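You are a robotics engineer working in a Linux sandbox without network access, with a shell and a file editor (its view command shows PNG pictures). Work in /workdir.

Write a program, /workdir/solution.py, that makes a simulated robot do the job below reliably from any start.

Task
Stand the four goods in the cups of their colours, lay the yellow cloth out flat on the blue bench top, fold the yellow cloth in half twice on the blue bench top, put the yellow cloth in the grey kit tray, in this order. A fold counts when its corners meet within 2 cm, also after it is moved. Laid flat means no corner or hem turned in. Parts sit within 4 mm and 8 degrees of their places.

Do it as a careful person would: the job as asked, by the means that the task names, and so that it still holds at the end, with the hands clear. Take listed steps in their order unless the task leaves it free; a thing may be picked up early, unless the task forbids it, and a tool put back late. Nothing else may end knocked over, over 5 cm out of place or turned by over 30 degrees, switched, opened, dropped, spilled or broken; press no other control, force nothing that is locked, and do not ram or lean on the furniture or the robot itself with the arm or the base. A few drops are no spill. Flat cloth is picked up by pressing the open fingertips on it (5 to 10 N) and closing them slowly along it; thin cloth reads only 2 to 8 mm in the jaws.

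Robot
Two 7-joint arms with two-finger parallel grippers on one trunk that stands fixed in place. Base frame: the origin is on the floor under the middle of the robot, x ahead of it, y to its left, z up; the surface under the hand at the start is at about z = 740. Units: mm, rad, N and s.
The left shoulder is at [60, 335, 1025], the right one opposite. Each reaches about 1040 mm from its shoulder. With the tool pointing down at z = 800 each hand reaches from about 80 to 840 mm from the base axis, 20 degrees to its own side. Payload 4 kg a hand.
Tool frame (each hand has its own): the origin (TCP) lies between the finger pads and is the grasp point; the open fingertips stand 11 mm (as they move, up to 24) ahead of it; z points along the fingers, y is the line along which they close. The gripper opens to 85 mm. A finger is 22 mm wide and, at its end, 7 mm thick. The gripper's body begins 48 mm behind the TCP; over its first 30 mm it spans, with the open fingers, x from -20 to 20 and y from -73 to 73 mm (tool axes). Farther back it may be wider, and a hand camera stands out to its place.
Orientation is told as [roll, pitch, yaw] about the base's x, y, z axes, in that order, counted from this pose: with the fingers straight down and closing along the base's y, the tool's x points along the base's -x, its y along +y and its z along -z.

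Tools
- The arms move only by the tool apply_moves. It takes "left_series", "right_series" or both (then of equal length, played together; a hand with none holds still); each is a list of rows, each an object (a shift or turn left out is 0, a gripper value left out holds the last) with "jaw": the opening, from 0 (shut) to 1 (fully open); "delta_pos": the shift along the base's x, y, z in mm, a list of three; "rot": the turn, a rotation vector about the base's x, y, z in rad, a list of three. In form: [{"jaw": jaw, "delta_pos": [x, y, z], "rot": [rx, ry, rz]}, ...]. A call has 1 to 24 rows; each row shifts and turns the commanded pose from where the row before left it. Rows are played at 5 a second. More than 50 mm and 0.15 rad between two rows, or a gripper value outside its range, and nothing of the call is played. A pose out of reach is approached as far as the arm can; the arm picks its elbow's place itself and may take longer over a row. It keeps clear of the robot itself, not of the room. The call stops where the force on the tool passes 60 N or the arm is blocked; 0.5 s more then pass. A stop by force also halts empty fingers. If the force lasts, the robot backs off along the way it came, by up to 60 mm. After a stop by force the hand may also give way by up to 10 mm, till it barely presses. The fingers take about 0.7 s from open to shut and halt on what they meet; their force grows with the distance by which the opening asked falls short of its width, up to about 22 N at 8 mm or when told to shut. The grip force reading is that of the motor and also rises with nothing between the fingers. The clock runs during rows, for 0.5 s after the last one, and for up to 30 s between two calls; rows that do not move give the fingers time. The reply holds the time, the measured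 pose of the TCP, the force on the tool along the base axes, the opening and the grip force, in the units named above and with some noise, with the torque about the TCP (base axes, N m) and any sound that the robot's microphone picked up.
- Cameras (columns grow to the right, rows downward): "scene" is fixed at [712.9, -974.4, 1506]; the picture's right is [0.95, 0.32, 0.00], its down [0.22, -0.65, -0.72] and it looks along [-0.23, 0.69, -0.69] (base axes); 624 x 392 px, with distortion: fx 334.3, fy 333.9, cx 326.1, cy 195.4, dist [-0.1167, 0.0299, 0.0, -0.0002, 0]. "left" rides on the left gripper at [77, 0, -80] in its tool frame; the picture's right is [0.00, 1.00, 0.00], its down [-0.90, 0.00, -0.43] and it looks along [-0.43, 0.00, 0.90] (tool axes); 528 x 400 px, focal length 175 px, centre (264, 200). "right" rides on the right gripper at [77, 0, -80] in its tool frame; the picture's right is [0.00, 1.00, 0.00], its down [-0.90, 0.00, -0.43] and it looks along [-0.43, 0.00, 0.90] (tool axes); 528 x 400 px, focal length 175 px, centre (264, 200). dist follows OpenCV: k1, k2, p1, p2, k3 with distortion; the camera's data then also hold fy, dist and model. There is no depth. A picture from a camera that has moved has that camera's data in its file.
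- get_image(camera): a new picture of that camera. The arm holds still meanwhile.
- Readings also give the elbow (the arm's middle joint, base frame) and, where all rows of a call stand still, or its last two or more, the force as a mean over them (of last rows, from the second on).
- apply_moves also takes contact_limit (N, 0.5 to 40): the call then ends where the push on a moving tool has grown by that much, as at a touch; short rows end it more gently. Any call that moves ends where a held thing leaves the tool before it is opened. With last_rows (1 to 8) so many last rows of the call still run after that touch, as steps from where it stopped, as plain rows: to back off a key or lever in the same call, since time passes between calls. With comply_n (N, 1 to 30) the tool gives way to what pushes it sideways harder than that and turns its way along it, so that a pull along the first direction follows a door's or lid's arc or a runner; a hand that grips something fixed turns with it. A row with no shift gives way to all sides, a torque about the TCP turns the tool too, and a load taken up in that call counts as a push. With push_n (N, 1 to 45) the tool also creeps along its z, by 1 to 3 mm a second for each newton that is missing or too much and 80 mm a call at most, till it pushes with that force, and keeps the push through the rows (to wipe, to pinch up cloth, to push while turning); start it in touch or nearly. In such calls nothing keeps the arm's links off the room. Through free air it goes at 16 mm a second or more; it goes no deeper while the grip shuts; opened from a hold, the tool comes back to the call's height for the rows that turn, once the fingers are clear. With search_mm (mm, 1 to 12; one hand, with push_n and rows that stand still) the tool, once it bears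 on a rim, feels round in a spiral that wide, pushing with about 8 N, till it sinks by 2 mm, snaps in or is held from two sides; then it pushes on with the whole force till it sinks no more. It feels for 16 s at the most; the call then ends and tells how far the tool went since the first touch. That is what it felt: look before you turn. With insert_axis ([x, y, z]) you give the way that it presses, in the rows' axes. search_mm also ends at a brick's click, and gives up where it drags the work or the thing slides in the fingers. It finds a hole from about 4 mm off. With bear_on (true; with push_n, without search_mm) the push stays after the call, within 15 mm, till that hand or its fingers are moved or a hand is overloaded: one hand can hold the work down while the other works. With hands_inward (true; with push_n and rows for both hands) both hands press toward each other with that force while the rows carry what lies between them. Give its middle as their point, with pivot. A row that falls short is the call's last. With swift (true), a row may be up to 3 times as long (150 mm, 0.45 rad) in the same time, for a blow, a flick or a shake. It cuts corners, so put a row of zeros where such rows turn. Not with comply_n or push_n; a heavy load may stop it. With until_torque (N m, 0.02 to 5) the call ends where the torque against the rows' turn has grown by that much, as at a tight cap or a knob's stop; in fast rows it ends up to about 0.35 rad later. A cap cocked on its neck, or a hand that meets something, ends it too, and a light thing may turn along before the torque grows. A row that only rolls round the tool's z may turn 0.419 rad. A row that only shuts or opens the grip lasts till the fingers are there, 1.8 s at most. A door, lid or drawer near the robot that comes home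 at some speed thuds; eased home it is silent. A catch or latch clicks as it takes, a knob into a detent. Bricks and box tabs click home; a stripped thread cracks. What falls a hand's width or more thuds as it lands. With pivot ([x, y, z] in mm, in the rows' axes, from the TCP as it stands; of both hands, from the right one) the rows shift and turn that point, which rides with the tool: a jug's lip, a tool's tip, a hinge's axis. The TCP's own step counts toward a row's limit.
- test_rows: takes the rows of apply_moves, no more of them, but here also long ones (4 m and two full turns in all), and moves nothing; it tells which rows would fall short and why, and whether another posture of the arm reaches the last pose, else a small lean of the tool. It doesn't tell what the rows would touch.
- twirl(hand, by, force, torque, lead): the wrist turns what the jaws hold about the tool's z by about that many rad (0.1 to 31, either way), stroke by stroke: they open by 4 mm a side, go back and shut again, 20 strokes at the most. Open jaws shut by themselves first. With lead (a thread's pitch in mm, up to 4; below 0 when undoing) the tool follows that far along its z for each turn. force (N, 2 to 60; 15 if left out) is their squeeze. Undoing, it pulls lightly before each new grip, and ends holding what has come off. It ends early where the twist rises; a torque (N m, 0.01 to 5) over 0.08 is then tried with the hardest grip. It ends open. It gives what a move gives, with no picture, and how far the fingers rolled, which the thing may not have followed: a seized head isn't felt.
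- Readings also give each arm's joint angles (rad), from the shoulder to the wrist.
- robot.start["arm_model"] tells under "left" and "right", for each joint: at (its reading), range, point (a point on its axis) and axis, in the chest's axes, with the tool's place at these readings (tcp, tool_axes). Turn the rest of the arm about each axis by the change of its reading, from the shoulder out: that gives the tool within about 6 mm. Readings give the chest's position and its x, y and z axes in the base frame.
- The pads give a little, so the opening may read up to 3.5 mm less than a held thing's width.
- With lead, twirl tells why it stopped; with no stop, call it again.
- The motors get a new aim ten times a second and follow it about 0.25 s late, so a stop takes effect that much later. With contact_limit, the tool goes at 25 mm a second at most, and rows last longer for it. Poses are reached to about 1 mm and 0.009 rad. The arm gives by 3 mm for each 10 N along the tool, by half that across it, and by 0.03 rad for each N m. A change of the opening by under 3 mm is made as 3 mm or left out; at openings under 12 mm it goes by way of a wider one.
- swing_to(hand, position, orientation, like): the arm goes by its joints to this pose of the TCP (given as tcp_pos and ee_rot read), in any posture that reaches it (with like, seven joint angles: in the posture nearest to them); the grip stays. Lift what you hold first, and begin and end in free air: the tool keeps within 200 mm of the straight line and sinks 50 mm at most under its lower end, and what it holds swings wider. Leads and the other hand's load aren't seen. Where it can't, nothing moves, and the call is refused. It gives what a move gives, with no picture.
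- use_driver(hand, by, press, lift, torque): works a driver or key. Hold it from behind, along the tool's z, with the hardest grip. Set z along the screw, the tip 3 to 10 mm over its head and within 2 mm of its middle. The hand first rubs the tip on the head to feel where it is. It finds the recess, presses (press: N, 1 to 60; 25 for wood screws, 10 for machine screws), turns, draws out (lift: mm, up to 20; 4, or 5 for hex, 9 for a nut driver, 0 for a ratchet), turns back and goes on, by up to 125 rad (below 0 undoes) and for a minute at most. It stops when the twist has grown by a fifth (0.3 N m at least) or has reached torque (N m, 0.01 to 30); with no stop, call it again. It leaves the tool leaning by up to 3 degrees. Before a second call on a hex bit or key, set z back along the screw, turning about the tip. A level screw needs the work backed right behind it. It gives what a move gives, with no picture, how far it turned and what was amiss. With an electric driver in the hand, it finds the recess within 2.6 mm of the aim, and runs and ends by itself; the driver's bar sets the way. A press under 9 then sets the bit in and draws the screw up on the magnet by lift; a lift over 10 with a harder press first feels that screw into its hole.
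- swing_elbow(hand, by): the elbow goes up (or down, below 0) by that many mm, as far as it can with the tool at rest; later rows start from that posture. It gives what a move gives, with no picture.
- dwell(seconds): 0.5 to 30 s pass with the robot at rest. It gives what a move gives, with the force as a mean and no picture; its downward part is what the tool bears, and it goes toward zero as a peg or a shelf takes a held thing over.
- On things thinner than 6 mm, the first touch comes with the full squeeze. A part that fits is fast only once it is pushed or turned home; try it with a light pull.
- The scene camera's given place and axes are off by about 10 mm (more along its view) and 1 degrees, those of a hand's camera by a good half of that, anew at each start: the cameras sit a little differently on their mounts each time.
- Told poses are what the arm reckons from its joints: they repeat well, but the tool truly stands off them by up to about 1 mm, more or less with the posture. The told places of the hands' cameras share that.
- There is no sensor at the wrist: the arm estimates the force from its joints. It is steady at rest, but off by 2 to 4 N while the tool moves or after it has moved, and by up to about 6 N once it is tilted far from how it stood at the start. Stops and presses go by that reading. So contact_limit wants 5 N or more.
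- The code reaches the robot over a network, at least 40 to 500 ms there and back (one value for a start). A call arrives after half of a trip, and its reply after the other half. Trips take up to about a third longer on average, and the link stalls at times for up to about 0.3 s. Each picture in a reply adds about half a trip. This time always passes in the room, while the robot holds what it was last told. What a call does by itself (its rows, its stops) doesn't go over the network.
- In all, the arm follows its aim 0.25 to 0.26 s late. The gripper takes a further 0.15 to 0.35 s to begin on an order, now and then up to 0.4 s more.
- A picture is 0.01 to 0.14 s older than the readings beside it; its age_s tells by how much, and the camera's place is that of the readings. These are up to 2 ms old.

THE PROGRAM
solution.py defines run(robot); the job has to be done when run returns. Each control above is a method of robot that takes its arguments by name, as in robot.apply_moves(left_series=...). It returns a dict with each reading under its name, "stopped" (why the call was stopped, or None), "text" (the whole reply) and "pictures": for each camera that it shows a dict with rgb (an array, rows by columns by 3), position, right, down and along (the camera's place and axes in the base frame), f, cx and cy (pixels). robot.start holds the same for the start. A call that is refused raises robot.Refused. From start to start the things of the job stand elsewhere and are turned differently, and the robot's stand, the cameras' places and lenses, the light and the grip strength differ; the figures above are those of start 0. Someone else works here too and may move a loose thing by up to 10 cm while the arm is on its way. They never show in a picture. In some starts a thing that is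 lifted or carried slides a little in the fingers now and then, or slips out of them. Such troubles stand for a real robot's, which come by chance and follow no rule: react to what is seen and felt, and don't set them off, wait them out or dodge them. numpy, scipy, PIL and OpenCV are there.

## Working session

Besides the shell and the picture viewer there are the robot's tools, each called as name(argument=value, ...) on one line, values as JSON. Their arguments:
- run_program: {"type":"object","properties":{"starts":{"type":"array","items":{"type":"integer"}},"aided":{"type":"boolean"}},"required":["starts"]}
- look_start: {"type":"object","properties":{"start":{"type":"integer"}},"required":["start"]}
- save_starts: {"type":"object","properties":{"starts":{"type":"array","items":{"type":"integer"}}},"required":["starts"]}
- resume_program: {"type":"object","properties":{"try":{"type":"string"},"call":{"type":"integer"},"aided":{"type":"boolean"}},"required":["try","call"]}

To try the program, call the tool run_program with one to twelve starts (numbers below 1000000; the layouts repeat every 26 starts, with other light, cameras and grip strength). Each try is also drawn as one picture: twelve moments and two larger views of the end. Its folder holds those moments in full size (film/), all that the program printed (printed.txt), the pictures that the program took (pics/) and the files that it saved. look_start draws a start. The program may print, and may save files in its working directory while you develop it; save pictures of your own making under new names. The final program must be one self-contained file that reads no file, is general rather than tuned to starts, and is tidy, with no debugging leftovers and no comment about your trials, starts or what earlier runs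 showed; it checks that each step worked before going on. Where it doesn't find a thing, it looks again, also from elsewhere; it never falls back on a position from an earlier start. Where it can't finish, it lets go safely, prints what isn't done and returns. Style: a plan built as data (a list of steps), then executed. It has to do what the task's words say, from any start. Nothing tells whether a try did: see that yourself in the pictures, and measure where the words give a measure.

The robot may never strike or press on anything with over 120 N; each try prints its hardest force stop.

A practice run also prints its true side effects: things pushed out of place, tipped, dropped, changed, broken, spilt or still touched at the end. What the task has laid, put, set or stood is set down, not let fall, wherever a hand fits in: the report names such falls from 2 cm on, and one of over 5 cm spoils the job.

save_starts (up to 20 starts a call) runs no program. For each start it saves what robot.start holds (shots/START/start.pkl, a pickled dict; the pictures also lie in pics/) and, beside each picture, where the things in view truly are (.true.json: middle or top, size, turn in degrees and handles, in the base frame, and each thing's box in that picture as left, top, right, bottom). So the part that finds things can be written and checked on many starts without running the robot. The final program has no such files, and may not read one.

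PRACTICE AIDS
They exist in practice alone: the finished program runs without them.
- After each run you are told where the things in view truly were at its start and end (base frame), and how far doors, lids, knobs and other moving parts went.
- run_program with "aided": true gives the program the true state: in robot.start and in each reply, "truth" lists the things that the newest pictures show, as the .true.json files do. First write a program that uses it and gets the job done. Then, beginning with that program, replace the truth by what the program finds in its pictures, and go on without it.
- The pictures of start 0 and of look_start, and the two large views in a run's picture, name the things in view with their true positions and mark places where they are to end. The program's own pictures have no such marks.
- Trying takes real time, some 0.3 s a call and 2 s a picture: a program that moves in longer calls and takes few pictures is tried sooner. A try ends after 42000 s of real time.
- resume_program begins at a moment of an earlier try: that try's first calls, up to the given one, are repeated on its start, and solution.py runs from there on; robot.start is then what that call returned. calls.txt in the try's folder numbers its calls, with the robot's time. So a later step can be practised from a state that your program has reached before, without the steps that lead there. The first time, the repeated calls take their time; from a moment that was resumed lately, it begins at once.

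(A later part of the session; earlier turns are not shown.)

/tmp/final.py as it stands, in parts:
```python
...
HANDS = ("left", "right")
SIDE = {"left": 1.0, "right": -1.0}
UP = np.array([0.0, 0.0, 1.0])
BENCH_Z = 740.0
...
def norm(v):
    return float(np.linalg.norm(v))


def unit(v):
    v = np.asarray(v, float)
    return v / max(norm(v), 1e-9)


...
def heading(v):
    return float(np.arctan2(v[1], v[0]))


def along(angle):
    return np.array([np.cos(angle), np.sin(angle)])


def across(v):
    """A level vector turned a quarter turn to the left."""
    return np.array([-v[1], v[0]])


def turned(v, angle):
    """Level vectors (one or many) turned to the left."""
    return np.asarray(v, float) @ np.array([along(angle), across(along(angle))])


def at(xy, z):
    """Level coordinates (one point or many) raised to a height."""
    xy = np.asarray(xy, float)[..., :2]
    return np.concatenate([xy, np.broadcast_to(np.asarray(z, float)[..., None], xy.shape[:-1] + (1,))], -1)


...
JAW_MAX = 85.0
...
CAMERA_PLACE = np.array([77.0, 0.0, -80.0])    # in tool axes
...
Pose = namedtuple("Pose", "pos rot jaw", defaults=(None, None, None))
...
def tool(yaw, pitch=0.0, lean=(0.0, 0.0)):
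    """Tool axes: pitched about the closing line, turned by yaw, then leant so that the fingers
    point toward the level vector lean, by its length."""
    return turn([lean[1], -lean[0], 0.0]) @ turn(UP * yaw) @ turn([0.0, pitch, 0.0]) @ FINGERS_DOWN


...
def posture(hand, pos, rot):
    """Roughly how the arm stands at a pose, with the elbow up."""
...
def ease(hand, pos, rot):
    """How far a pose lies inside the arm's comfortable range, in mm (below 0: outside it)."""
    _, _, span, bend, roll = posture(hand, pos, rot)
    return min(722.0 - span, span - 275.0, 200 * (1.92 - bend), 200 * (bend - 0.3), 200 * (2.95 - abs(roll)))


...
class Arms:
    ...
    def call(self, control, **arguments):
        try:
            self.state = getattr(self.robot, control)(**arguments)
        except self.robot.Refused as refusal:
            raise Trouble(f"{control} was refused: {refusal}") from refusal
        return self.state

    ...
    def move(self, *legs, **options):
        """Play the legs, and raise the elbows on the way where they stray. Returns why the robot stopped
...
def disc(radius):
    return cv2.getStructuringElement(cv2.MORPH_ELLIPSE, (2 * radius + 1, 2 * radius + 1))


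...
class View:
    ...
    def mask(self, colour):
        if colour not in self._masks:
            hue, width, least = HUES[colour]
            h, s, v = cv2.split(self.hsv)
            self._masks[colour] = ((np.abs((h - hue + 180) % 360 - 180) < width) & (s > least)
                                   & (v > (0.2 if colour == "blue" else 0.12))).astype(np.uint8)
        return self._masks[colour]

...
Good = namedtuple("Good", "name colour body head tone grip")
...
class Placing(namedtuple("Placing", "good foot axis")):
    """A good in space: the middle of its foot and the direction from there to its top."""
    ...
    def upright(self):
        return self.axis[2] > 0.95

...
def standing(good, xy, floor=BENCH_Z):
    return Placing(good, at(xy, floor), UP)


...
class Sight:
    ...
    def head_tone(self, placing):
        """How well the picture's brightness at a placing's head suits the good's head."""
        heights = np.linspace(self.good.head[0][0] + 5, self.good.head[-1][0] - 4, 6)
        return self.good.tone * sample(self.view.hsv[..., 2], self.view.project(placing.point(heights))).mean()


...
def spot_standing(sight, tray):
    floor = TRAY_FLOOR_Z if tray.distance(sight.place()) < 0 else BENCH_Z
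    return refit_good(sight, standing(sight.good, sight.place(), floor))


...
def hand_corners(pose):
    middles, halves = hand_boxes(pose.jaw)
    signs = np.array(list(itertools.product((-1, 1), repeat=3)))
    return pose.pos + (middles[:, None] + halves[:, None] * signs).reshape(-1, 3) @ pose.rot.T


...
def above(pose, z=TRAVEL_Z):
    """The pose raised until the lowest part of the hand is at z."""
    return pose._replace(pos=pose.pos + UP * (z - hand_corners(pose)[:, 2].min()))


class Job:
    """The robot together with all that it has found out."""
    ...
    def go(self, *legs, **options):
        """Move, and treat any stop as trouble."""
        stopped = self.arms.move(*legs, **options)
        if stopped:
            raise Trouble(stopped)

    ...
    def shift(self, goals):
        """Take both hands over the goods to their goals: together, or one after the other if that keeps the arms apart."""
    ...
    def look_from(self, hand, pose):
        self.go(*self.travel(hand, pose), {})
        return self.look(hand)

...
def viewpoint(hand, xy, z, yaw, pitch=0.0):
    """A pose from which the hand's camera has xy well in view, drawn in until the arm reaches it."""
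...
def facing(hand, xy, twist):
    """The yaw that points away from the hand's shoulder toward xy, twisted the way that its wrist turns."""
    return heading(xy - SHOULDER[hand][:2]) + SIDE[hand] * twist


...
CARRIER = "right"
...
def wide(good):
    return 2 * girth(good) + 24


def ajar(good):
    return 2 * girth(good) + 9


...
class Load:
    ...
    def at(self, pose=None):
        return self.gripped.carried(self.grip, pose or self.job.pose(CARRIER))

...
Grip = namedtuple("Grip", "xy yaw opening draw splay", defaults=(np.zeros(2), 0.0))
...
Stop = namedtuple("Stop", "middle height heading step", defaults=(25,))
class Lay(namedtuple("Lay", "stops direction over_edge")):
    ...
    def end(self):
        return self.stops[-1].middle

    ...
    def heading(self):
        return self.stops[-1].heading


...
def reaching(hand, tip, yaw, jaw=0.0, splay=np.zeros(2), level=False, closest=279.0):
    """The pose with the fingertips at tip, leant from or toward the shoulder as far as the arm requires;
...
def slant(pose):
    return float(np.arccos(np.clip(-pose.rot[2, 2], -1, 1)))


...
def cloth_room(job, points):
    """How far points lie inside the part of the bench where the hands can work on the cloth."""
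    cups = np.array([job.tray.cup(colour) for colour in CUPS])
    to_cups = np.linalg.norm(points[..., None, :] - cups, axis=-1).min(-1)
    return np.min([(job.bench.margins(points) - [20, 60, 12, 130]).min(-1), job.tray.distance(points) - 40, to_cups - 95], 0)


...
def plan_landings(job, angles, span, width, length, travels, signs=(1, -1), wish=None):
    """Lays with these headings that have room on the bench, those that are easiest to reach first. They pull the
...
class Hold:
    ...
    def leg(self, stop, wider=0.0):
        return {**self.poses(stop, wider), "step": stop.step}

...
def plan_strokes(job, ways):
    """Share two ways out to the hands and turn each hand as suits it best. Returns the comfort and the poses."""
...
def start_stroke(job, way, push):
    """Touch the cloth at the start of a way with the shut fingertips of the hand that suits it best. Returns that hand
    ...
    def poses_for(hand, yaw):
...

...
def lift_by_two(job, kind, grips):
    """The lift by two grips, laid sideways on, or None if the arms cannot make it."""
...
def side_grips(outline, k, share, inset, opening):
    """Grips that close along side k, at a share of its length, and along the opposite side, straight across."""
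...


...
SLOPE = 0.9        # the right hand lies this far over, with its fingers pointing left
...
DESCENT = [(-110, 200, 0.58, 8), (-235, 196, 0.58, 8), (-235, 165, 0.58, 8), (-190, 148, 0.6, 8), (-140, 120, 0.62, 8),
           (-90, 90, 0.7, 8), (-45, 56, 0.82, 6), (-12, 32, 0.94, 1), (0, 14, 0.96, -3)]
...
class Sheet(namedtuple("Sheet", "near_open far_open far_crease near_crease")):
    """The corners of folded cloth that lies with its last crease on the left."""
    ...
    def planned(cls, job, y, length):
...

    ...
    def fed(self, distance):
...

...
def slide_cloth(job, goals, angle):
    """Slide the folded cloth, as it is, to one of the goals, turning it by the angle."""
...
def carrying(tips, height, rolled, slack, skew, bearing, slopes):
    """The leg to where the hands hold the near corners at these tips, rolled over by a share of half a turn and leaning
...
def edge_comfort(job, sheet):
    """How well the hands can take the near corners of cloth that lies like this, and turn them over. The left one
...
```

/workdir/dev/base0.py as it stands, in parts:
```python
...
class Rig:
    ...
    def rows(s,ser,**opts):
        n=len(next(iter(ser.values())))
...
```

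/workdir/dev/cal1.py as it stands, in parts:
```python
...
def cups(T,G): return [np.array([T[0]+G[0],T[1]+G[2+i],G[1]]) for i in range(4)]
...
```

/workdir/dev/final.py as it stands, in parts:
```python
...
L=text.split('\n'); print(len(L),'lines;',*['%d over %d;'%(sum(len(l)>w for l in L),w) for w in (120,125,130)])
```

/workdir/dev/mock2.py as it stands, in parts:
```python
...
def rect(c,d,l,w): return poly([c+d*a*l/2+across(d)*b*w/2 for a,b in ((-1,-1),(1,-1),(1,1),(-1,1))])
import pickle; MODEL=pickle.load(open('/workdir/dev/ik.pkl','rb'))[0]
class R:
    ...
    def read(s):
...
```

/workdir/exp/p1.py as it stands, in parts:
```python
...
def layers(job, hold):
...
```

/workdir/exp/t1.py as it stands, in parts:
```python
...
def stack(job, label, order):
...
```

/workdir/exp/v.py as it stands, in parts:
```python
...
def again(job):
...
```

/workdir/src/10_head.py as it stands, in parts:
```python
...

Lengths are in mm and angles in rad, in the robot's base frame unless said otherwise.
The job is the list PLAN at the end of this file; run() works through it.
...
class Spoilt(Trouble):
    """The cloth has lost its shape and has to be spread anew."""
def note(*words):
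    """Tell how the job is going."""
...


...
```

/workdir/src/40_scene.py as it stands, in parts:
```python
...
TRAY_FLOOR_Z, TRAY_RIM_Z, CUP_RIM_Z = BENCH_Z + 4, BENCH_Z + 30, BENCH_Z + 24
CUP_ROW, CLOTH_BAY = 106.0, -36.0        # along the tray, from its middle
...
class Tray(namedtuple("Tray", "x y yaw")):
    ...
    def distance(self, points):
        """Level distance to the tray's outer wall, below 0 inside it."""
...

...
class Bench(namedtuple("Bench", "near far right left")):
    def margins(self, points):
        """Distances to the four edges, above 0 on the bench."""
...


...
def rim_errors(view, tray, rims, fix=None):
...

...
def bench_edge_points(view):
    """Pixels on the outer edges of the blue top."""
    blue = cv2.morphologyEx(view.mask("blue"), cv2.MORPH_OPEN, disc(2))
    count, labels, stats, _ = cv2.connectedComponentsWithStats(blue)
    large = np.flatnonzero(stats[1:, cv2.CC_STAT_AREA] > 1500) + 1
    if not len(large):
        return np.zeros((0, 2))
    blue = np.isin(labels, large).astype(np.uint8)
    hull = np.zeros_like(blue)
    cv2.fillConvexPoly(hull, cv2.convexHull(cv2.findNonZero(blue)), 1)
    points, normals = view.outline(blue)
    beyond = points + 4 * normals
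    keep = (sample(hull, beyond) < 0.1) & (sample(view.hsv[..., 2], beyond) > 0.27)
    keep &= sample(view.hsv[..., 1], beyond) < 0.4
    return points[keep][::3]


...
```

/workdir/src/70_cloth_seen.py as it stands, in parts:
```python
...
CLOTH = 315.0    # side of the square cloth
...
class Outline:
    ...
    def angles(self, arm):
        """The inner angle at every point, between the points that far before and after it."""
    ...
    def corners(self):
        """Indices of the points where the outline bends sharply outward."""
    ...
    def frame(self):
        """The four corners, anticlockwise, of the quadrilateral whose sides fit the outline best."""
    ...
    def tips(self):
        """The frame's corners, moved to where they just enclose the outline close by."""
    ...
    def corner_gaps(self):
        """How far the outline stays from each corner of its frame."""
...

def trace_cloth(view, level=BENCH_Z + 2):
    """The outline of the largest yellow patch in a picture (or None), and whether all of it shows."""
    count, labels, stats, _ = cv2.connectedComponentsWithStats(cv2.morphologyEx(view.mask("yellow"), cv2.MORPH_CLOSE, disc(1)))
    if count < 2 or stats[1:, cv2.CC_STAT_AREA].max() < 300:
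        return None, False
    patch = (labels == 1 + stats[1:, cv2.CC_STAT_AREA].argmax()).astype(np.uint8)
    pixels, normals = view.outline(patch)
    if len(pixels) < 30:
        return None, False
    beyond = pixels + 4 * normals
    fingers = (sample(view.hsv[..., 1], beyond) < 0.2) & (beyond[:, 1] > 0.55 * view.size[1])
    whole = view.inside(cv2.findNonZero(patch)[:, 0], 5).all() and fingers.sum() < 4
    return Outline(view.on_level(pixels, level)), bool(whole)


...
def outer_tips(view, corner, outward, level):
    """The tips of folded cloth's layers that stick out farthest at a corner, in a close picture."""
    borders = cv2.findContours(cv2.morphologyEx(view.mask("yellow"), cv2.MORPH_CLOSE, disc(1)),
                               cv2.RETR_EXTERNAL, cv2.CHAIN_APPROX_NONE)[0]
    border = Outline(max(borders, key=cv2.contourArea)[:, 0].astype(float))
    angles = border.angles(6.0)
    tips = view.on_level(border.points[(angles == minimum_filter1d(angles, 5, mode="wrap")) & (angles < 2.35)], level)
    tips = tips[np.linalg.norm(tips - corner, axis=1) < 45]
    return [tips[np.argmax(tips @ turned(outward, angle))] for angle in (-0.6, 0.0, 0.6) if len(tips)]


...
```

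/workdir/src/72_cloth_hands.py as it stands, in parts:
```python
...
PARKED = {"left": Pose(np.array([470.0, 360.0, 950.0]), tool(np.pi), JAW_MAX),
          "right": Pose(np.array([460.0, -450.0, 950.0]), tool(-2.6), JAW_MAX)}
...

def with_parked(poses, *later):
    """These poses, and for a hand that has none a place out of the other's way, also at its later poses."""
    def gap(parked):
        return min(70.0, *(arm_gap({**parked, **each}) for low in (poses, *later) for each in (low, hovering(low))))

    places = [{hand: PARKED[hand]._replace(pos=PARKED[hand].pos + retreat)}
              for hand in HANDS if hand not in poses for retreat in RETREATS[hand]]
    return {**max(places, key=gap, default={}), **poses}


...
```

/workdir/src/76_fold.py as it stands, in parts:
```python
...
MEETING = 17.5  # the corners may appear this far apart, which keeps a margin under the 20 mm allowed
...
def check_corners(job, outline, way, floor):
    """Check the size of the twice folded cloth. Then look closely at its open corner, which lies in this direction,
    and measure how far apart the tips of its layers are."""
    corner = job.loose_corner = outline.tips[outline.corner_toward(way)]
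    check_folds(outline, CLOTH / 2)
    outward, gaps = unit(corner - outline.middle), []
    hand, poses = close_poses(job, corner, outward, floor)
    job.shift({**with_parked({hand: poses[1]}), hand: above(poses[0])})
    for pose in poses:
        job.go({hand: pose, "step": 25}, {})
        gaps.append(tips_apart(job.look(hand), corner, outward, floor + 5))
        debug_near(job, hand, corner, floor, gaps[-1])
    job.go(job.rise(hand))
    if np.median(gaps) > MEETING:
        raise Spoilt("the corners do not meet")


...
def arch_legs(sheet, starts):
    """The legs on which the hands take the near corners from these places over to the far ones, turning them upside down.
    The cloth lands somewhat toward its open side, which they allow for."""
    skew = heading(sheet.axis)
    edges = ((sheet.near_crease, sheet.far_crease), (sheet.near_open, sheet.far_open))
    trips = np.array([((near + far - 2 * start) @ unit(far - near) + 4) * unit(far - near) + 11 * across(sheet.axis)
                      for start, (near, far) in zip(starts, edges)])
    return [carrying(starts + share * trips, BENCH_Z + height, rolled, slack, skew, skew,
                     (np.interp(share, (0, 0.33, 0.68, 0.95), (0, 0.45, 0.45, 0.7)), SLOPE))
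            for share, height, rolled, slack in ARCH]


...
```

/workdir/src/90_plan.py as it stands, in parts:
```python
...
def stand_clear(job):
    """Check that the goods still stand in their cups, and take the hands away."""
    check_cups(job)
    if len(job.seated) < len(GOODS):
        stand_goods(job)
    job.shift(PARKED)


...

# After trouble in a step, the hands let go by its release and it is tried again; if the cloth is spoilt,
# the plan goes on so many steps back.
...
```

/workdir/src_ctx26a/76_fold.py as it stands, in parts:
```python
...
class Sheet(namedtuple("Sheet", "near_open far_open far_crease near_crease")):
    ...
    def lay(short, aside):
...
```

```bash
cd /workdir && cat > /tmp/lines.txt <<'EOF'
@20 100 101
        """Whether the elbow should be brought back to its highest place: near the side wall, a joint's end or a
        straight wrist, or when it has swung far, the hand is in free air and the upper arm would not stand upright."""
@20 188
                rolls = [posture(hand, pose.pos, pose.rot).roll for pose in rows[hand]]
                joints[hand] = np.unwrap([joints[hand]] + rolls)[-1]
@20 216
            part = {hand + "_series": rows[:count] for hand, rows in series.items()}
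            reply = self.call("apply_moves", **part, **options)
@20 226
                    swung = norm(np.subtract(self.state[hand + "_elbow"], reply[hand + "_elbow"]))
                    least[hand] = 2 if swung > 10 else 8
@40 98 99
        fitted = Tray(*least_squares(lambda p: np.r_[rim_errors(view, Tray(*p), rims), (p - prior) * [0.1, 0.1, 20]],
                                     prior, loss="cauchy", f_scale=0.4, x_scale=[1, 1, 0.01], max_nfev=15).x)
@45 7
    Good("keyboard brush", "orange", [(0, 10.2), (2, 11.2), (42, 11.2)],
         [(42, 11.0), (52, 11.0), (74, 12.0)], -1, (50, 54)),
@45 139
        foot = placing.middle + at(params, 0.0) + spin @ (placing.foot - placing.middle)
        return Placing(placing.good, foot, spin @ placing.axis)
@45 165 166
        errors = np.concatenate([sight.errors(placing)[sight.sure] for sight in sights] + [[0.0]])
        tone = np.mean([sight.head_tone(placing) for sight in sights])
        options.append((misfit + 0.05 * np.minimum(np.abs(errors), 3.0).mean() - 0.4 * tone, misfit, placing))
@50 91
        lowest = min(hand_corners(pose._replace(jaw=goal.jaw))[:, 2].min()
                     for pose in path if pose.pos[2] > start[2] - 1 or pose.jaw is not None)
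@50 96
        """Take both hands over the goods to their goals: together, or in turn if that keeps the arms apart."""
@50 194
            left = Pose(at([np.clip(end[0], 420, 600), min(end[1], 330)], z + 15),
                        tool(twist + 0.4 * (twist < 3)), JAW_MAX)
@60 65
            stands = placing.upright and placing.foot[2] < floor + 8
            return standing(placing.good, placing.middle, floor) if stands else placing
@60 79
            trusted = [] if colour in job.upset else sights[:2]
            placing = next(filter(None, (spot_standing(sight, job.tray) for sight in trusted)), None)
@62 82
    leans = (0.8, 0.55, 1.0, 0.3, 0.0, -0.4, -0.7)
    for lean, way, opening in itertools.product(leans, (1, -1), (wide(good), ajar(good) + 3)):
@62 147
    either = ease(CARRIER, put.pos + sides[1] + 45 * UP, put.rot) > -6
    gates = [(goal.middle + side)[:2] for side in (sides if either else sides[:1])]
@62 153
        turns_early = norm(bend - start) > norm(gate - bend)
        legs = [Pose(first), Pose(at(bend + here.pos[:2] - start, first[2]), put.rot if turns_early else None),
@64 26
        depths = np.arange(0.0, np.clip(placing.foot[2] - BENCH_Z, 1, 60), 2.0)
        for down, aside in itertools.product(depths, np.arange(-18.0, 19, 6)):
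@64 57 58
            goal = Pose(self.job.arms.pos(CARRIER) - UP * (before + 6 + self.slid))
            touched = self.job.arms.move({CARRIER: goal, "step": 5}, contact_limit=6.0)
@64 164
    job.go({CARRIER: Pose(jaw=min(job.arms.opening(CARRIER) + 12, opening)), "rows": 3},
           {CARRIER: Pose(jaw=opening), "rows": 2})
@70 75
            sides = (self.frame[k - 1] - corner, corner - self.frame[(k + 1) % 4])
            normals = np.array([across(unit(side)) for side in sides])
@70 115
    count, labels, stats, _ = cv2.connectedComponentsWithStats(cloth_mask(view))
@72 88
    to_edges = (job.bench.margins(points) - [20, 60, 12, 130]).min(-1)
    return np.min([to_edges, job.tray.distance(points) - 40, to_cups - 95], 0)
@72 103 104
    ends = np.stack(np.meshgrid(np.arange(max(bench.near, 255), bench.far, 10.0),
                                np.arange(-200, 420, 10.0)), -1).reshape(-1, 2)
    border = np.array([(a, b) for a in np.linspace(0, 1, 6) for b in np.linspace(-0.5, 0.5, 5)
                       if a in (0, 1) or abs(b) == 0.5])
@72 110
        cost = 4 * np.maximum(-cloth_room(job, swept).min(1), 0)
        cost += 0.6 * (max(travels) - travel) + 100 * abs(angle - angles[0])
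@72 121
        way = [(travel, length + 15, 40), (bend, knee, 25), ((bend + 25) / 2, knee / 2 + 14, 25),
               (25, 25, 25), (0, 11, 15)]
@72 174
        elbows = [posture("left", *poses["left"][:2]).elbow for poses in [taken] + low]
        comforts += [3 * (job.bench.left - 85 - elbow[1]) for elbow in elbows]
@72 205
    aside = 30 * (len(poses) - 1)
    return {hand: pose._replace(pos=pose.pos + [0, aside * SIDE[hand], 145]) for hand, pose in poses.items()}
@72 219 220
    low = {hand: pose._replace(pos=pose.pos + 11 * np.sin(slant(pose)) * UP) for hand, pose in poses.items()}
    job.go({hand: pose._replace(pos=pose.pos + 40 * UP) for hand, pose in poses.items()}, {**low, "step": 15})
@72 244 245
    legs = [{hand: Pose(arms.pos(hand) + share * at(grip.draw, 0.0), None, (1 - share) * grip.opening)
             for hand, grip in grips.items()} for share in np.minimum(np.arange(rows + 3) / rows, 1)]
    if arms.move(*legs, push_n=push):
@72 259
        stop = Stop(hold.middle + share ** 2 * (first.middle - hold.middle),
                    50 + (first.height - 50) * min(1.5 * share, 1),
@72 291
            stops = [Stop(hold.middle, height, 0.0)] + lay.stops
            job.arms.move(*(hold.leg(stop._replace(heading=hold.heading)) for stop in stops))
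@73 68
    way = [corner + depth * unit(job.cloth.middle - corner) for depth in (2 * gap + 28, 12, 2)]
    hand, poses = start_stroke(job, way, 3.0)
@73 89 90
    tips += [at(hinge - 55 * (1 - np.cos(angle)) * outward, BENCH_Z + 5 + 48 * np.sin(angle))
             for angle in np.linspace(0, 3.0, 7)]
    yaws = heading(outward) + np.array([np.pi / 2, -np.pi / 2])
    option = max(((hand, poses_for(hand, yaw)) for hand in HANDS for yaw in yaws), key=comfort)
@73 135 136
            ways = [[xy, xy + distance / 2 * outward + side * wider, xy + distance * outward + side * wider]
                    for xy, side in ((first, -1), (second, 1))]
            comfort, poses = plan_strokes(job, ways)
@73 143
    """Press the shut fingertips on the corners of side k and draw the cloth along, which straightens what trails."""
@73 151
    legs = [{hand: Pose(path[k].pos + shifts[hand]) for hand, path in poses.items()} for k in (1, 2)]
    job.go(*({**leg, "step": 12} for leg in legs), push_n=4.5)
@73 159
    return (outline.spread > 0.97 and outline.sides.min() > CLOTH - 11
            and outline.raggedness < 5 + 0.7 * outline.corner_gaps.max())
@74 79
        headings = np.pi / 2 + np.array(angles)
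        return drags + plan_landings(job, headings, hold.span, width, length, [460, 400, 340], signs)
@74 96
    lifts = (lift_by_two(job, "turn", side_grips(job.cloth, *side, 12.0, opening)) for side in options)
    return next(filter(None, lifts), None)
@74 135 136
    grips += [Grip((point + outline.middle) / 2, job.tray.yaw + twist, opening)
              for point in [outline.middle, *outline.points[tips[:4]]] for twist in (0, np.pi / 2)]
@74 139
        grips[:0] = [Grip(job.loose_corner + inset * inward, heading(inward), opening - 12) for inset in (45, 70, 95)]
@76 10
SLOPING_PLACE = np.array([470.0, -330.0])    # here it can lie over and stand up without its wrist passing straight
@76 35
        shares = ((0, 0), (1, 0), (1, 1), (0, 1))
        return cls(*(corner + a * length * axis + b * CLOTH / 2 * across(axis) for a, b in shares))
@76 50 51
        x, inset = bench.near - 15, 20 if norm(self.far_open - self.near_open) > 0.75 * CLOTH else 24
        return np.array([x, self.near_open[1] + (x - self.near_open[0]) * np.tan(heading(self.axis)) + inset])
@76 54 55
        """The grip in which one finger stands on the cloth while the other sweeps the crease up against it,
        and its pose. That finger holds the better the less the hand leans."""
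@76 72
    sides = np.linalg.norm(np.roll(outline.tips, -1, 0) - outline.tips, axis=1)
    excess = np.sort(sides) - np.repeat([CLOTH / 2, length], 2)
@76 79
    """A hand, and three poses side by side from which its camera looks down on a corner from as low as it can."""
@76 81
        eye = at(corner + 36 * outward + aside * across(outward), floor)
        pose = above(Pose(eye - rot @ CAMERA_PLACE, rot, 70.0), floor + 26)
@76 92
        height = np.mean([pose.pos[2] + (pose.rot @ CAMERA_PLACE)[2] for pose in poses])
        return height + skew + 5 * (hand == "left") - 10 * min(room, 0)
@76 147 150
    def pose(hand, grip, share):
        xy = middle + share * (goal - middle) + turned(grip.xy - middle, share * angle)
        return reaching(hand, at(xy, BENCH_Z + 7), grip.yaw + share * angle, grip.opening, level=True)

    middle = job.cloth.middle
    return [{hand: pose(hand, grip, share) for hand, grip in grips.items()}
            for share in np.linspace(0, 1, 2 + int(abs(angle) / 0.27))]
@76 163
        steepest = max(slant(pose) for poses in path for pose in poses.values())
        return min(limits) - 200 * steepest - 0.05 * norm(goal - goals[0])
@76 196
    sheets = [Sheet.planned(job, y, length) for y in np.arange(0.0, 270, 10)]
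    return max(sheets, key=lambda sheet: edge_comfort(job, sheet))
@76 205
        places = [goal.middle + [x, y] for x in (25, 75, 125) for y in (0, -40)]
        slide_cloth(job, places, np.clip(angle - 0.02, -1.9, 1.9))
@76 210
    """Slide the cloth until its open corner overhangs the bench's edge.
    Returns its corners and how far it remains to be fed."""
@76 231
    """Slide the cloth farther out over the edge with the left hand, measuring the way by its far corners.
    Returns where its corners are then."""
@76 233 235
        spot, yaw = sheet.near_open + 100 * sheet.axis + 100 * across(sheet.axis), heading(sheet.axis) + np.pi
        path = [{"left": reaching("left", at(spot - way * sheet.axis, BENCH_Z + 7), yaw, 76.0, level=True)}
                for way in (0, distance + 3)]
@76 250 251
    """Pass the right hand's lower finger under the overhanging corner from the side, feed the cloth out over it and
    shut the fingers, whose opening tells whether they hold all layers. Returns where the cloth's corners were last."""
@76 274
    """Pinch the near end of the cloth's crease with the left hand. Returns where both hands' fingertips are then."""
@76 290
    loose = {hand: Pose(pos + 7 * rot[:, 1] * np.sign(rot[2, 1]), rot, jaw + 14)
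             for hand, (pos, rot, jaw) in here.items()}
@76 307
            "right": reaching("right", right, (1 - rolled) * np.pi + veer, 0.0, slopes[1] * across(along(veer))),
            "step": 20}
@76 317 318
    """The legs on which the hands take the near corners from these places over to the far ones, turning them
    upside down. The cloth lands somewhat toward its open side, which they allow for."""
@76 364 370
    """The legs on which the hands lift the folded cloth by its near corners, and those on which they lay it in the
    tray. There they lean outward as far as the tray and the goods leave room, so that these corners come down flat."""
    def descent(aside, slopes):
        offsets = turned(starts - sheet.middle, -skew) * [-1, 1] + [0, aside]
        ends = job.tray.point(CLOTH_BAY, 0) + turned(offsets, bearing)
        lowest = np.interp(slopes, (0.55, 0.9), (14, 32))
        return [carrying(ends + ahead * along(bearing), TRAY_FLOOR_Z + np.maximum(height, lowest), rolled, slack,
                         skew, bearing, (slopes[0], np.interp(height, (28, 190), (slopes[1], SLOPE))))
                for ahead, height, rolled, slack in DESCENT]
@76 385
    leans = itertools.product((0.7, 0.55, 0.3, 0.1), (0.9, 0.72, 0.55, 0.3, 0.1))
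    aside, slopes = max(itertools.product((8, 0, 16), leans), key=merit)
@76 412
    view = job.look_from("right", viewpoint("right", bay, 930.0, facing("right", bay, 2.9)))
    outline, _ = trace_cloth(view, TRAY_FLOOR_Z + 5)
EOF
cat > /tmp/e.py <<'EOF'
import glob,sys; sys.path.insert(0,'/workdir/dev'); from ed import Ed
for block in open('/tmp/lines.txt').read()[1:].rstrip('\n').split('\n@')[::-1]:
    head,*new=block.split('\n'); n,*r=head.split(); f=glob.glob('src/%s_*.py'%n)[0]; L=open(f).read().split('\n')
    L[int(r[0])-1:int(r[-1])]=new; open(f,'w').write('\n'.join(L))
with Ed('src/70_cloth_seen.py') as e:
    e.rep('def trace_cloth(','def cloth_mask(view):\n    return cv2.morphologyEx(view.mask("yellow"), cv2.MORPH_CLOSE, disc(1))\n\n\ndef trace_cloth(')
    e.rep('''cv2.morphologyEx(view.mask("yellow"), cv2.MORPH_CLOSE, disc(1)),
                               cv2.RETR_EXTERNAL''','cloth_mask(view), cv2.RETR_EXTERNAL')
with Ed('src/40_scene.py') as e: e.rep("count, labels, stats, _ = cv2.connectedComponentsWithStats(blue)","_, labels, stats, _ = cv2.connectedComponentsWithStats(blue)")
EOF
python3 /tmp/e.py && python3 dev/final.py /tmp/final2.py && awk 'length>120' /tmp/final2.py; diff -r src_ctx28a src | grep '^<' | awk 'length<=122' | cut -c1-110; cat dev/mock2.py | head -60
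```

```text
2868 lines; 0 over 120; 0 over 125; 0 over 130;
<         or when it has swung far, the hand is in free air and the upper arm would not then stand upright."""
<                                      loss="cauchy", f_scale=0.4, x_scale=[1, 1, 0.01], max_nfev=15).x)
<     count, labels, stats, _ = cv2.connectedComponentsWithStats(blue)
<                                          contact_limit=6.0)
<     borders = cv2.findContours(cv2.morphologyEx(view.mask("yellow"), cv2.MORPH_CLOSE, disc(1)),
<                                cv2.RETR_EXTERNAL, cv2.CHAIN_APPROX_NONE)[0]
<     job.go({hand: pose._replace(pos=pose.pos + 40 * UP) for hand, pose in poses.items()},
<     if arms.move(*({hand: Pose(arms.pos(hand) + share * at(grip.draw, 0.0), None, (1 - share) * grip.opening
<                                                for xy, side in ((first, -1), (second, 1))])
<     grips += [Grip((point + outline.middle) / 2, yaw, opening)
<         x = bench.near - 15
<         That finger holds the better the less the hand leans."""
<                             grip.yaw + share * angle, grip.opening, level=True) for hand, grip in grips.item
<         spot = sheet.near_open + 100 * sheet.axis + 100 * across(sheet.axis)
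<     the fingers, whose opening tells whether they hold all layers. Returns where the cloth's corners were la
<     The cloth lands somewhat toward its open side, which they allow for."""
# kinematic dry run of the cloth stage with scripted outlines: catches code errors, reports reach and arm gaps
import sys,os; os.chdir('/tmp'); src=open('/workdir/solution.py').read(); exec(compile(src,'solution.py','exec'))
def poly(P):
    P=np.array(P,float); return Outline(np.concatenate([np.linspace(a,b,60,endpoint=False) for a,b in zip(P,np.roll(P,-1,0))]))
def rect(c,d,l,w): return poly([c+d*a*l/2+across(d)*b*w/2 for a,b in ((-1,-1),(1,-1),(1,1),(-1,1))])
import pickle; MODEL=pickle.load(open('/workdir/dev/ik.pkl','rb'))[0]
class R:
    class Refused(Exception): pass
    def __init__(s):
        s.c={h:Chain(MODEL[h],[0,0,1025]) for h in HANDS}; s.q={h:s.c[h].at.copy() for h in HANDS}; s.swings=0
        s.p={h:s.c[h].tcp+[0,0,1025] for h in HANDS}; s.r={h:np.array(MODEL[h]['tool_axes']).T for h in HANDS}; s.w={h:85.0 for h in HANDS}; s.start=s.read(); s.worst={}; s.rows=0
    def read(s):
        d={'stopped':None,'t':0,'arm_model':MODEL,'chest position':[0,0,1025]}
        for h in HANDS:
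            d[h+'_tcp_pos']=s.p[h].tolist(); d[h+'_ee_rot']=Rotation.from_matrix(s.r[h]@FINGERS_DOWN).as_euler('xyz'); d[h+'_gripper_width']=max(s.w[h],4)
            d[h+'_joint angles']=s.q[h].tolist(); d[h+'_contact_force']=[0,0,0]; d[h+'_elbow']=s.c[h].frames(s.q[h])[0][3]
        return d
    def settle(s,h):
        c=s.c[h]; Q=np.eye(3)
        for own in turn(c.axes*(s.q[h]-c.at)[:,None]): Q=Q@own
        Q=Q@np.array(MODEL[h]['tool_axes']).T; s.q[h]=c.after(s.q[h],dict(delta_pos=s.p[h]-c.frames(s.q[h])[2],rot=Rotation.from_matrix(s.r[h]@Q.T).as_rotvec()))
    def swing_elbow(s,hand,by):
        c=s.c[hand]; s.swings+=1
        for _ in range(200):
            P,A,t=c.frames(s.q[hand]); n=np.linalg.svd(np.c_[np.cross(A,t-P)/1000,A].T)[2][-1]*0.03
            z=[c.frames(s.q[hand]+k*n)[0][3][2] for k in (0,1,-1)]; k=np.argmax(z)
            if k==0: break
            s.q[hand]=s.q[hand]+n*(0,1,-1)[k]
        s.settle(hand); return s.read()
    def swing_to(s,hand,**k):
        print(' SWING',hand,end=''); s.q[hand]=s.c[hand].at.copy(); s.p[hand]=s.c[hand].tcp+[0,0,1025]; s.r[hand]=np.array(MODEL[hand]['tool_axes']).T; return s.read()
    def apply_moves(s,**k):
        n=len(k.get('left_series') or k['right_series']); assert n<=24
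        for i in range(n):
            s.rows+=1
            for h in HANDS:
                if h+'_series' in k:
                    row=k[h+'_series'][i]; assert norm(row['delta_pos'])<=50 and norm(row['rot'])<=0.15
                    s.p[h]=s.p[h]+row['delta_pos']; s.r[h]=turn(row['rot'])@s.r[h]; s.w[h]=row.get('jaw',s.w[h]/85)*85
                    s.q[h]=s.c[h].after(s.q[h],row); s.settle(h)
                a=posture(h,s.p[h],s.r[h]); q=s.q[h]; lim=np.minimum(q-s.c[h].ranges[:,0],s.c[h].ranges[:,1]-q)
                for key,v in (('span',735-a.span),('j%d'%(lim.argmin()+1),100*lim.min()+8),('q2',100*q[1]+12),('q6',100*q[5]-10),('wall',job.bench.left-s.c[h].frames(q)[0][3][1]-55),('low',hand_corners(Pose(s.p[h],s.r[h],s.w[h]))[:,2].min()-740)): s.worst[h[0]+key]=min(s.worst.get(h[0]+key,999),v)
            g=arm_gap({h:Pose(s.p[h],s.r[h]) for h in HANDS})
            if g<s.worst.get('gap',999): s.GP=(s.p['left'].round(),s.p['right'].round())
            s.worst['gap']=min(s.worst.get('gap',999),arm_gap({h:Pose(s.p[h],s.r[h]) for h in HANDS}))
        return s.read()

def report(label):
    W={k:round(float(v)) for k,v in rob.worst.items() if v<(-35 if k=='rlow' else -8 if k=='llow' else 0 if k[1:]=='span' else 8 if k=='gap' else 15)}
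    if W: print(' ',label,W,rob.GP if rob.worst.get('gap',99)<8 else '',end='')
    rob.worst.clear(); rob.swings=0
def debug(*a): pass
def note(*a): pass
def debug_tell(job,label,*a):
    if label=="stowed": debug_look(job,"",label)
def tips_apart(*a): return 0
def debug_near(job,hand,corner,floor,gap): print(' %s%.1f/%d'%(hand[0],wrap(yaw_of(job.arms.rot(hand))),(job.arms.pos(hand)+job.arms.rot(hand)@CAMERA_PLACE)[2]-floor),end=''); report('N')
def debug_look(job,h,label):
    report(label)
    if os.environ.get('Q'): print(label,rob.q['left'][3:].round(2),rob.q['right'][3:].round(2))
```

```bash
cd /workdir && cat > /tmp/e.py <<'EOF'
import glob,sys; sys.path.insert(0,'/workdir/dev'); from ed import Ed
t=open('src/90_plan.py').read()
t=t[:t.index('# After trouble in a step')]+'''# After trouble in a step, the hands let go by its release and it is tried again. If the cloth is spoilt or the trouble
# comes again, the plan goes on so many steps back. It is given up once a step has used up its tries.
Step = namedtuple("Step", "title action release back tries")

PLAN = [
    Step("find the bench and the tray", get_bearings, Job.unwind, back=0, tries=3),
    Step("stand the four goods in their cups", stand_goods, free_carrier, back=0, tries=3),
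    Step("lay the cloth out flat", spread_cloth, free_hands, back=0, tries=3),
    Step("fold the cloth in half", fold_once, leave_cloth, back=1, tries=7),
    Step("fold the cloth in half again", fold_again, leave_cloth, back=2, tries=7),
    Step("see that the corners meet", check_on_bench, leave_cloth, back=3, tries=6),
    Step("put the cloth in the tray", stow_cloth, leave_cloth, back=4, tries=6),
    Step("check the tray and stand clear", stand_clear, free_carrier, back=0, tries=2),
]


def attempt(action, job):
    """Carry out an action. Returns the trouble that it ran into, or None."""
    try:
        action(job)
    except Trouble as trouble:
        return trouble
    except (ArithmeticError, IndexError, ValueError, cv2.error) as error:
        return Spoilt(f"what was seen makes no sense ({error})")
    return None


def run(robot):
    job, index, failures, repeating = Job(robot), 0, [0] * len(PLAN), False
    while index < len(PLAN):
        step = PLAN[index]
        trouble = attempt(step.action, job)
        if trouble is None:
            note(f"Done: {step.title} (at {job.arms.state['t']:.0f} s).")
            index, repeating = index + 1, False
            continue
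        note(f"Could not {step.title}: {trouble}.")
        attempt(step.release, job)
        failures[index] += 1
        if failures[index] == step.tries:
            attempt(park, job)
            note("Not done: " + "; ".join(step.title for step in PLAN[index:]) + ".")
            return
        repeating = not (repeating or isinstance(trouble, Spoilt))
        index -= 0 if repeating else step.back
'''
open('src/90_plan.py','w').write(t.replace('job.shift(PARKED)','park(job)'))
with Ed('src/72_cloth_hands.py') as e:
    e.rep('def with_parked(','def park(job):\n    job.shift(PARKED)\n\n\ndef with_parked(')
t=open('src/76_fold.py').read(); open('src/76_fold.py','w').write(t.replace('job.shift(PARKED)','park(job)'))
with Ed('src/76_fold.py') as e:
    e.rep('''    if np.median(gaps) > MEETING:''','''    note(f"The corners appear {np.median(gaps):.0f} mm apart.")
    if np.median(gaps) > MEETING:''')
    e.rep('''    trips = np.array([((near + far - 2 * start) @ unit(far - near) + 4) * unit(far - near) + 11 * across(sheet.axis)''','''    trips = np.array([((near + far - 2 * start) @ unit(far - near) + 4) * unit(far - near) + 11 * across(sheet.axis)''')
with Ed('src/10_head.py') as e:
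    e.rep('''Lengths are in mm''','''Everything is found with the two hand cameras, which are first calibrated on the bench's edges and the tray's cups.
The right hand moves the goods. The cloth is opened by hanging it from its corners and laying it down, smoothed with
the fingertips, folded with both hands and carried to the tray. Its corners are measured on the bench and in the tray;
if they do not meet, it is spread and folded anew.

Lengths are in mm''')
EOF
python3 /tmp/e.py && python3 dev/final.py /tmp/final2.py && grep -n "^ *#\|  # " /tmp/final2.py | grep -i -E "start|trial|run |earlier|showed" ; dev/build.sh exp/dbg.py exp/near.py && timeout 400 python3 dev/mock2.py 2>&1 | tail -30 | cut -c1-200; ls dev
```

```text
2888 lines; 0 over 120; 0 over 125; 0 over 130;
1805:        # The cloth's lower edge first touches the bench some way after the start.
2420:# Their way up from the bench and down into the tray: likewise, but with the distance ahead of where they start or end.
216 544  pinched {'lq2': 15, 'lj4': 12}  y0 233 lean 0.24  down {'rj5': 10}  r-0.1/68 r-0.1/68 r-0.1/68  pinched {'lq2': 15, 'lj4': 14}  y0 185 lean 0.24 stow (16,(0.7,0.3)) -23 r2.5/88 r2.5/80 r2.5/6
216 544  pinched {'lj4': 13}  y0 203 lean 0.24  down {'rj5': 15}  r-0.1/68 r-0.1/68 r-0.1/68  under {'rj4': 14}   pinched {'lq2': 15, 'lj4': 14}  y0 175 lean 0.24 stow (8,(0.55,0.9)) -10  over {'rj4':
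266 494 y0 173 lean 0.16 r-0.1/68 r-0.1/68 r-0.1/68  under {'rj4': 14}  y0 135 lean 0.16 stow (16,(0.55,0.9)) 8  up {'lj7': 14}   stowed {'lj7': 10}  r2.4/68 r2.4/72 r2.4/76
266 544 y0 173 lean 0.16 r-0.1/68 r-0.1/68 r-0.1/68 y0 175 lean 0.16 stow (8,(0.55,0.9)) 3  stowed {'lj7': 14}  r2.4/68 r2.4/72 r2.4/76
316 494 y0 113 lean 0.08 l0.9/68 l0.9/68 l0.9/68 y0 115 lean 0.08 stow (16,(0.55,0.9)) 0  up {'lj7': 15}   stowed {'lj7': 11}  r2.4/68 r2.4/72 r2.4/76
316 544 y0 113 lean 0.08 l0.9/68 l0.9/68 l0.9/68 y0 115 lean 0.08 stow (8,(0.55,0.9)) 17 r2.4/68 r2.4/72 r2.4/76
316 644 y0 143 lean 0.08 l0.9/68 l0.9/68 l0.9/68 y0 115 lean 0.08 stow (8,(0.55,0.9)) 12 r2.4/68 r2.4/72 r2.4/76
366 494 y0 3 lean 0.00 l0.4/68 l0.4/68 l0.4/68 y0 5 lean 0.00 stow (8,(0.7,0.9)) 13 r2.4/68 r2.4/72 r2.4/76
366 544 y0 43 lean 0.00 l0.4/68 l0.4/68 l0.4/68 y0 5 lean 0.00 stow (16,(0.55,0.9)) 18 r2.4/68 r2.4/72 r2.4/76
366 594 y0 93 lean 0.00 l0.9/68 l0.9/68 l0.9/68 y0 35 lean 0.00 stow (8,(0.55,0.9)) 24 r2.4/68 r2.4/72 r2.4/76
416 494 y0 3 lean 0.00 l0.4/68 l0.4/68 l0.4/68 y0 5 lean 0.00 stow (16,(0.7,0.9)) 23 r2.4/68 r2.4/72 r2.4/76
416 544 y0 43 lean 0.00 l0.4/68 l0.4/68 l0.4/68 y0 5 lean 0.00 stow (8,(0.7,0.9)) 25 r2.4/68 r2.4/72 r2.4/76
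416 644 y0 143 lean 0.00 l0.9/68 l0.9/68 l0.9/68 y0 85 lean 0.00 stow (8,(0.7,0.9)) 25 r2.4/68 r2.4/72 r2.4/76
base0.py
build.sh
cal0.py
cal1.py
col0.py
crop.py
cstat.py
e_pic.pkl
e_tcp.pkl
ed.py
final.py
fix005.pkl
folds.py
fs.py
hook.py
ik.pkl
ik2.py
ikdata.py
ikfit.py
jo.py
layouts.pkl
lib.py
lim.py
mkstate.py
mock.py
mock2.py
mont.py
near.pkl
nearset.py
pics.py
pleats.py
prof0.py
res.sh
rr.sh
rs.sh
seq.py
show.py
side.py
st.py
story.py
sum.sh
summ.py
t48.py
t49.py
t50.py
t51.py
t52.py
t53.py
t54.py
t55.py
t56.py
t57.py
t58.py
t59.py
t60.py
t61.py
t62.py
t63.py
t64.py
t65.py
t66.py
t67.py
t_bend.py
t_blunt.py
t_brush.py
t_c.py
t_cal.py
t_catch.py
t_cl.py
t_close.py
t_comf.py
t_cv.py
t_d.py
t_e.py
t_f1.py
t_f2.py
t_f3.py
t_f4.py
t_fallen.py
t_flat.py
t_fv.py
t_g.py
t_g2.py
t_g3.py
t_g4.py
t_h.py
t_h0.py
t_hang.py
t_hang2.py
t_hover.py
t_i.py
t_k.py
t_kind.py
t_loc.py
t_low.py
t_match.py
t_n.py
t_oh.py
t_out.py
t_ov.py
t_p.py
t_pic.py
t_plan.py
t_pleat.py
t_policy.py
t_pr.py
t_prof.py
t_q.py
t_r.py
t_res.py
t_s.py
t_sag.py
t_sc.py
t_seat.py
t_slide.py
t_stage.py
t_step.py
t_stroke.py
t_tilt.py
t_tips.py
t_tops.py
t_tr.py
t_tray.py
t_turn.py
t_u.py
t_ver.py
t_w.py
t_z.py
tile.py
tops.py
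tr.py
var.sh
vc.sh
vd.sh
vg.sh
vk.sh
vp.sh
vp1.sh
vp2.sh
vp3.sh
vp4.sh
vs.sh
vz.sh
worst.py
wrapl.py
zoom.py
zz.py
```

```bash
cd /workdir && cp -r src src_ctx28b && python3 dev/final.py && wc -l solution.py && python3 -c "import ast;ast.parse(open('solution.py').read());print('ok')" && grep -n "truth\|open(\|pickle" solution.py | head
```

```text
2888 lines; 0 over 120; 0 over 125; 0 over 130;
2887 solution.py
ok
```

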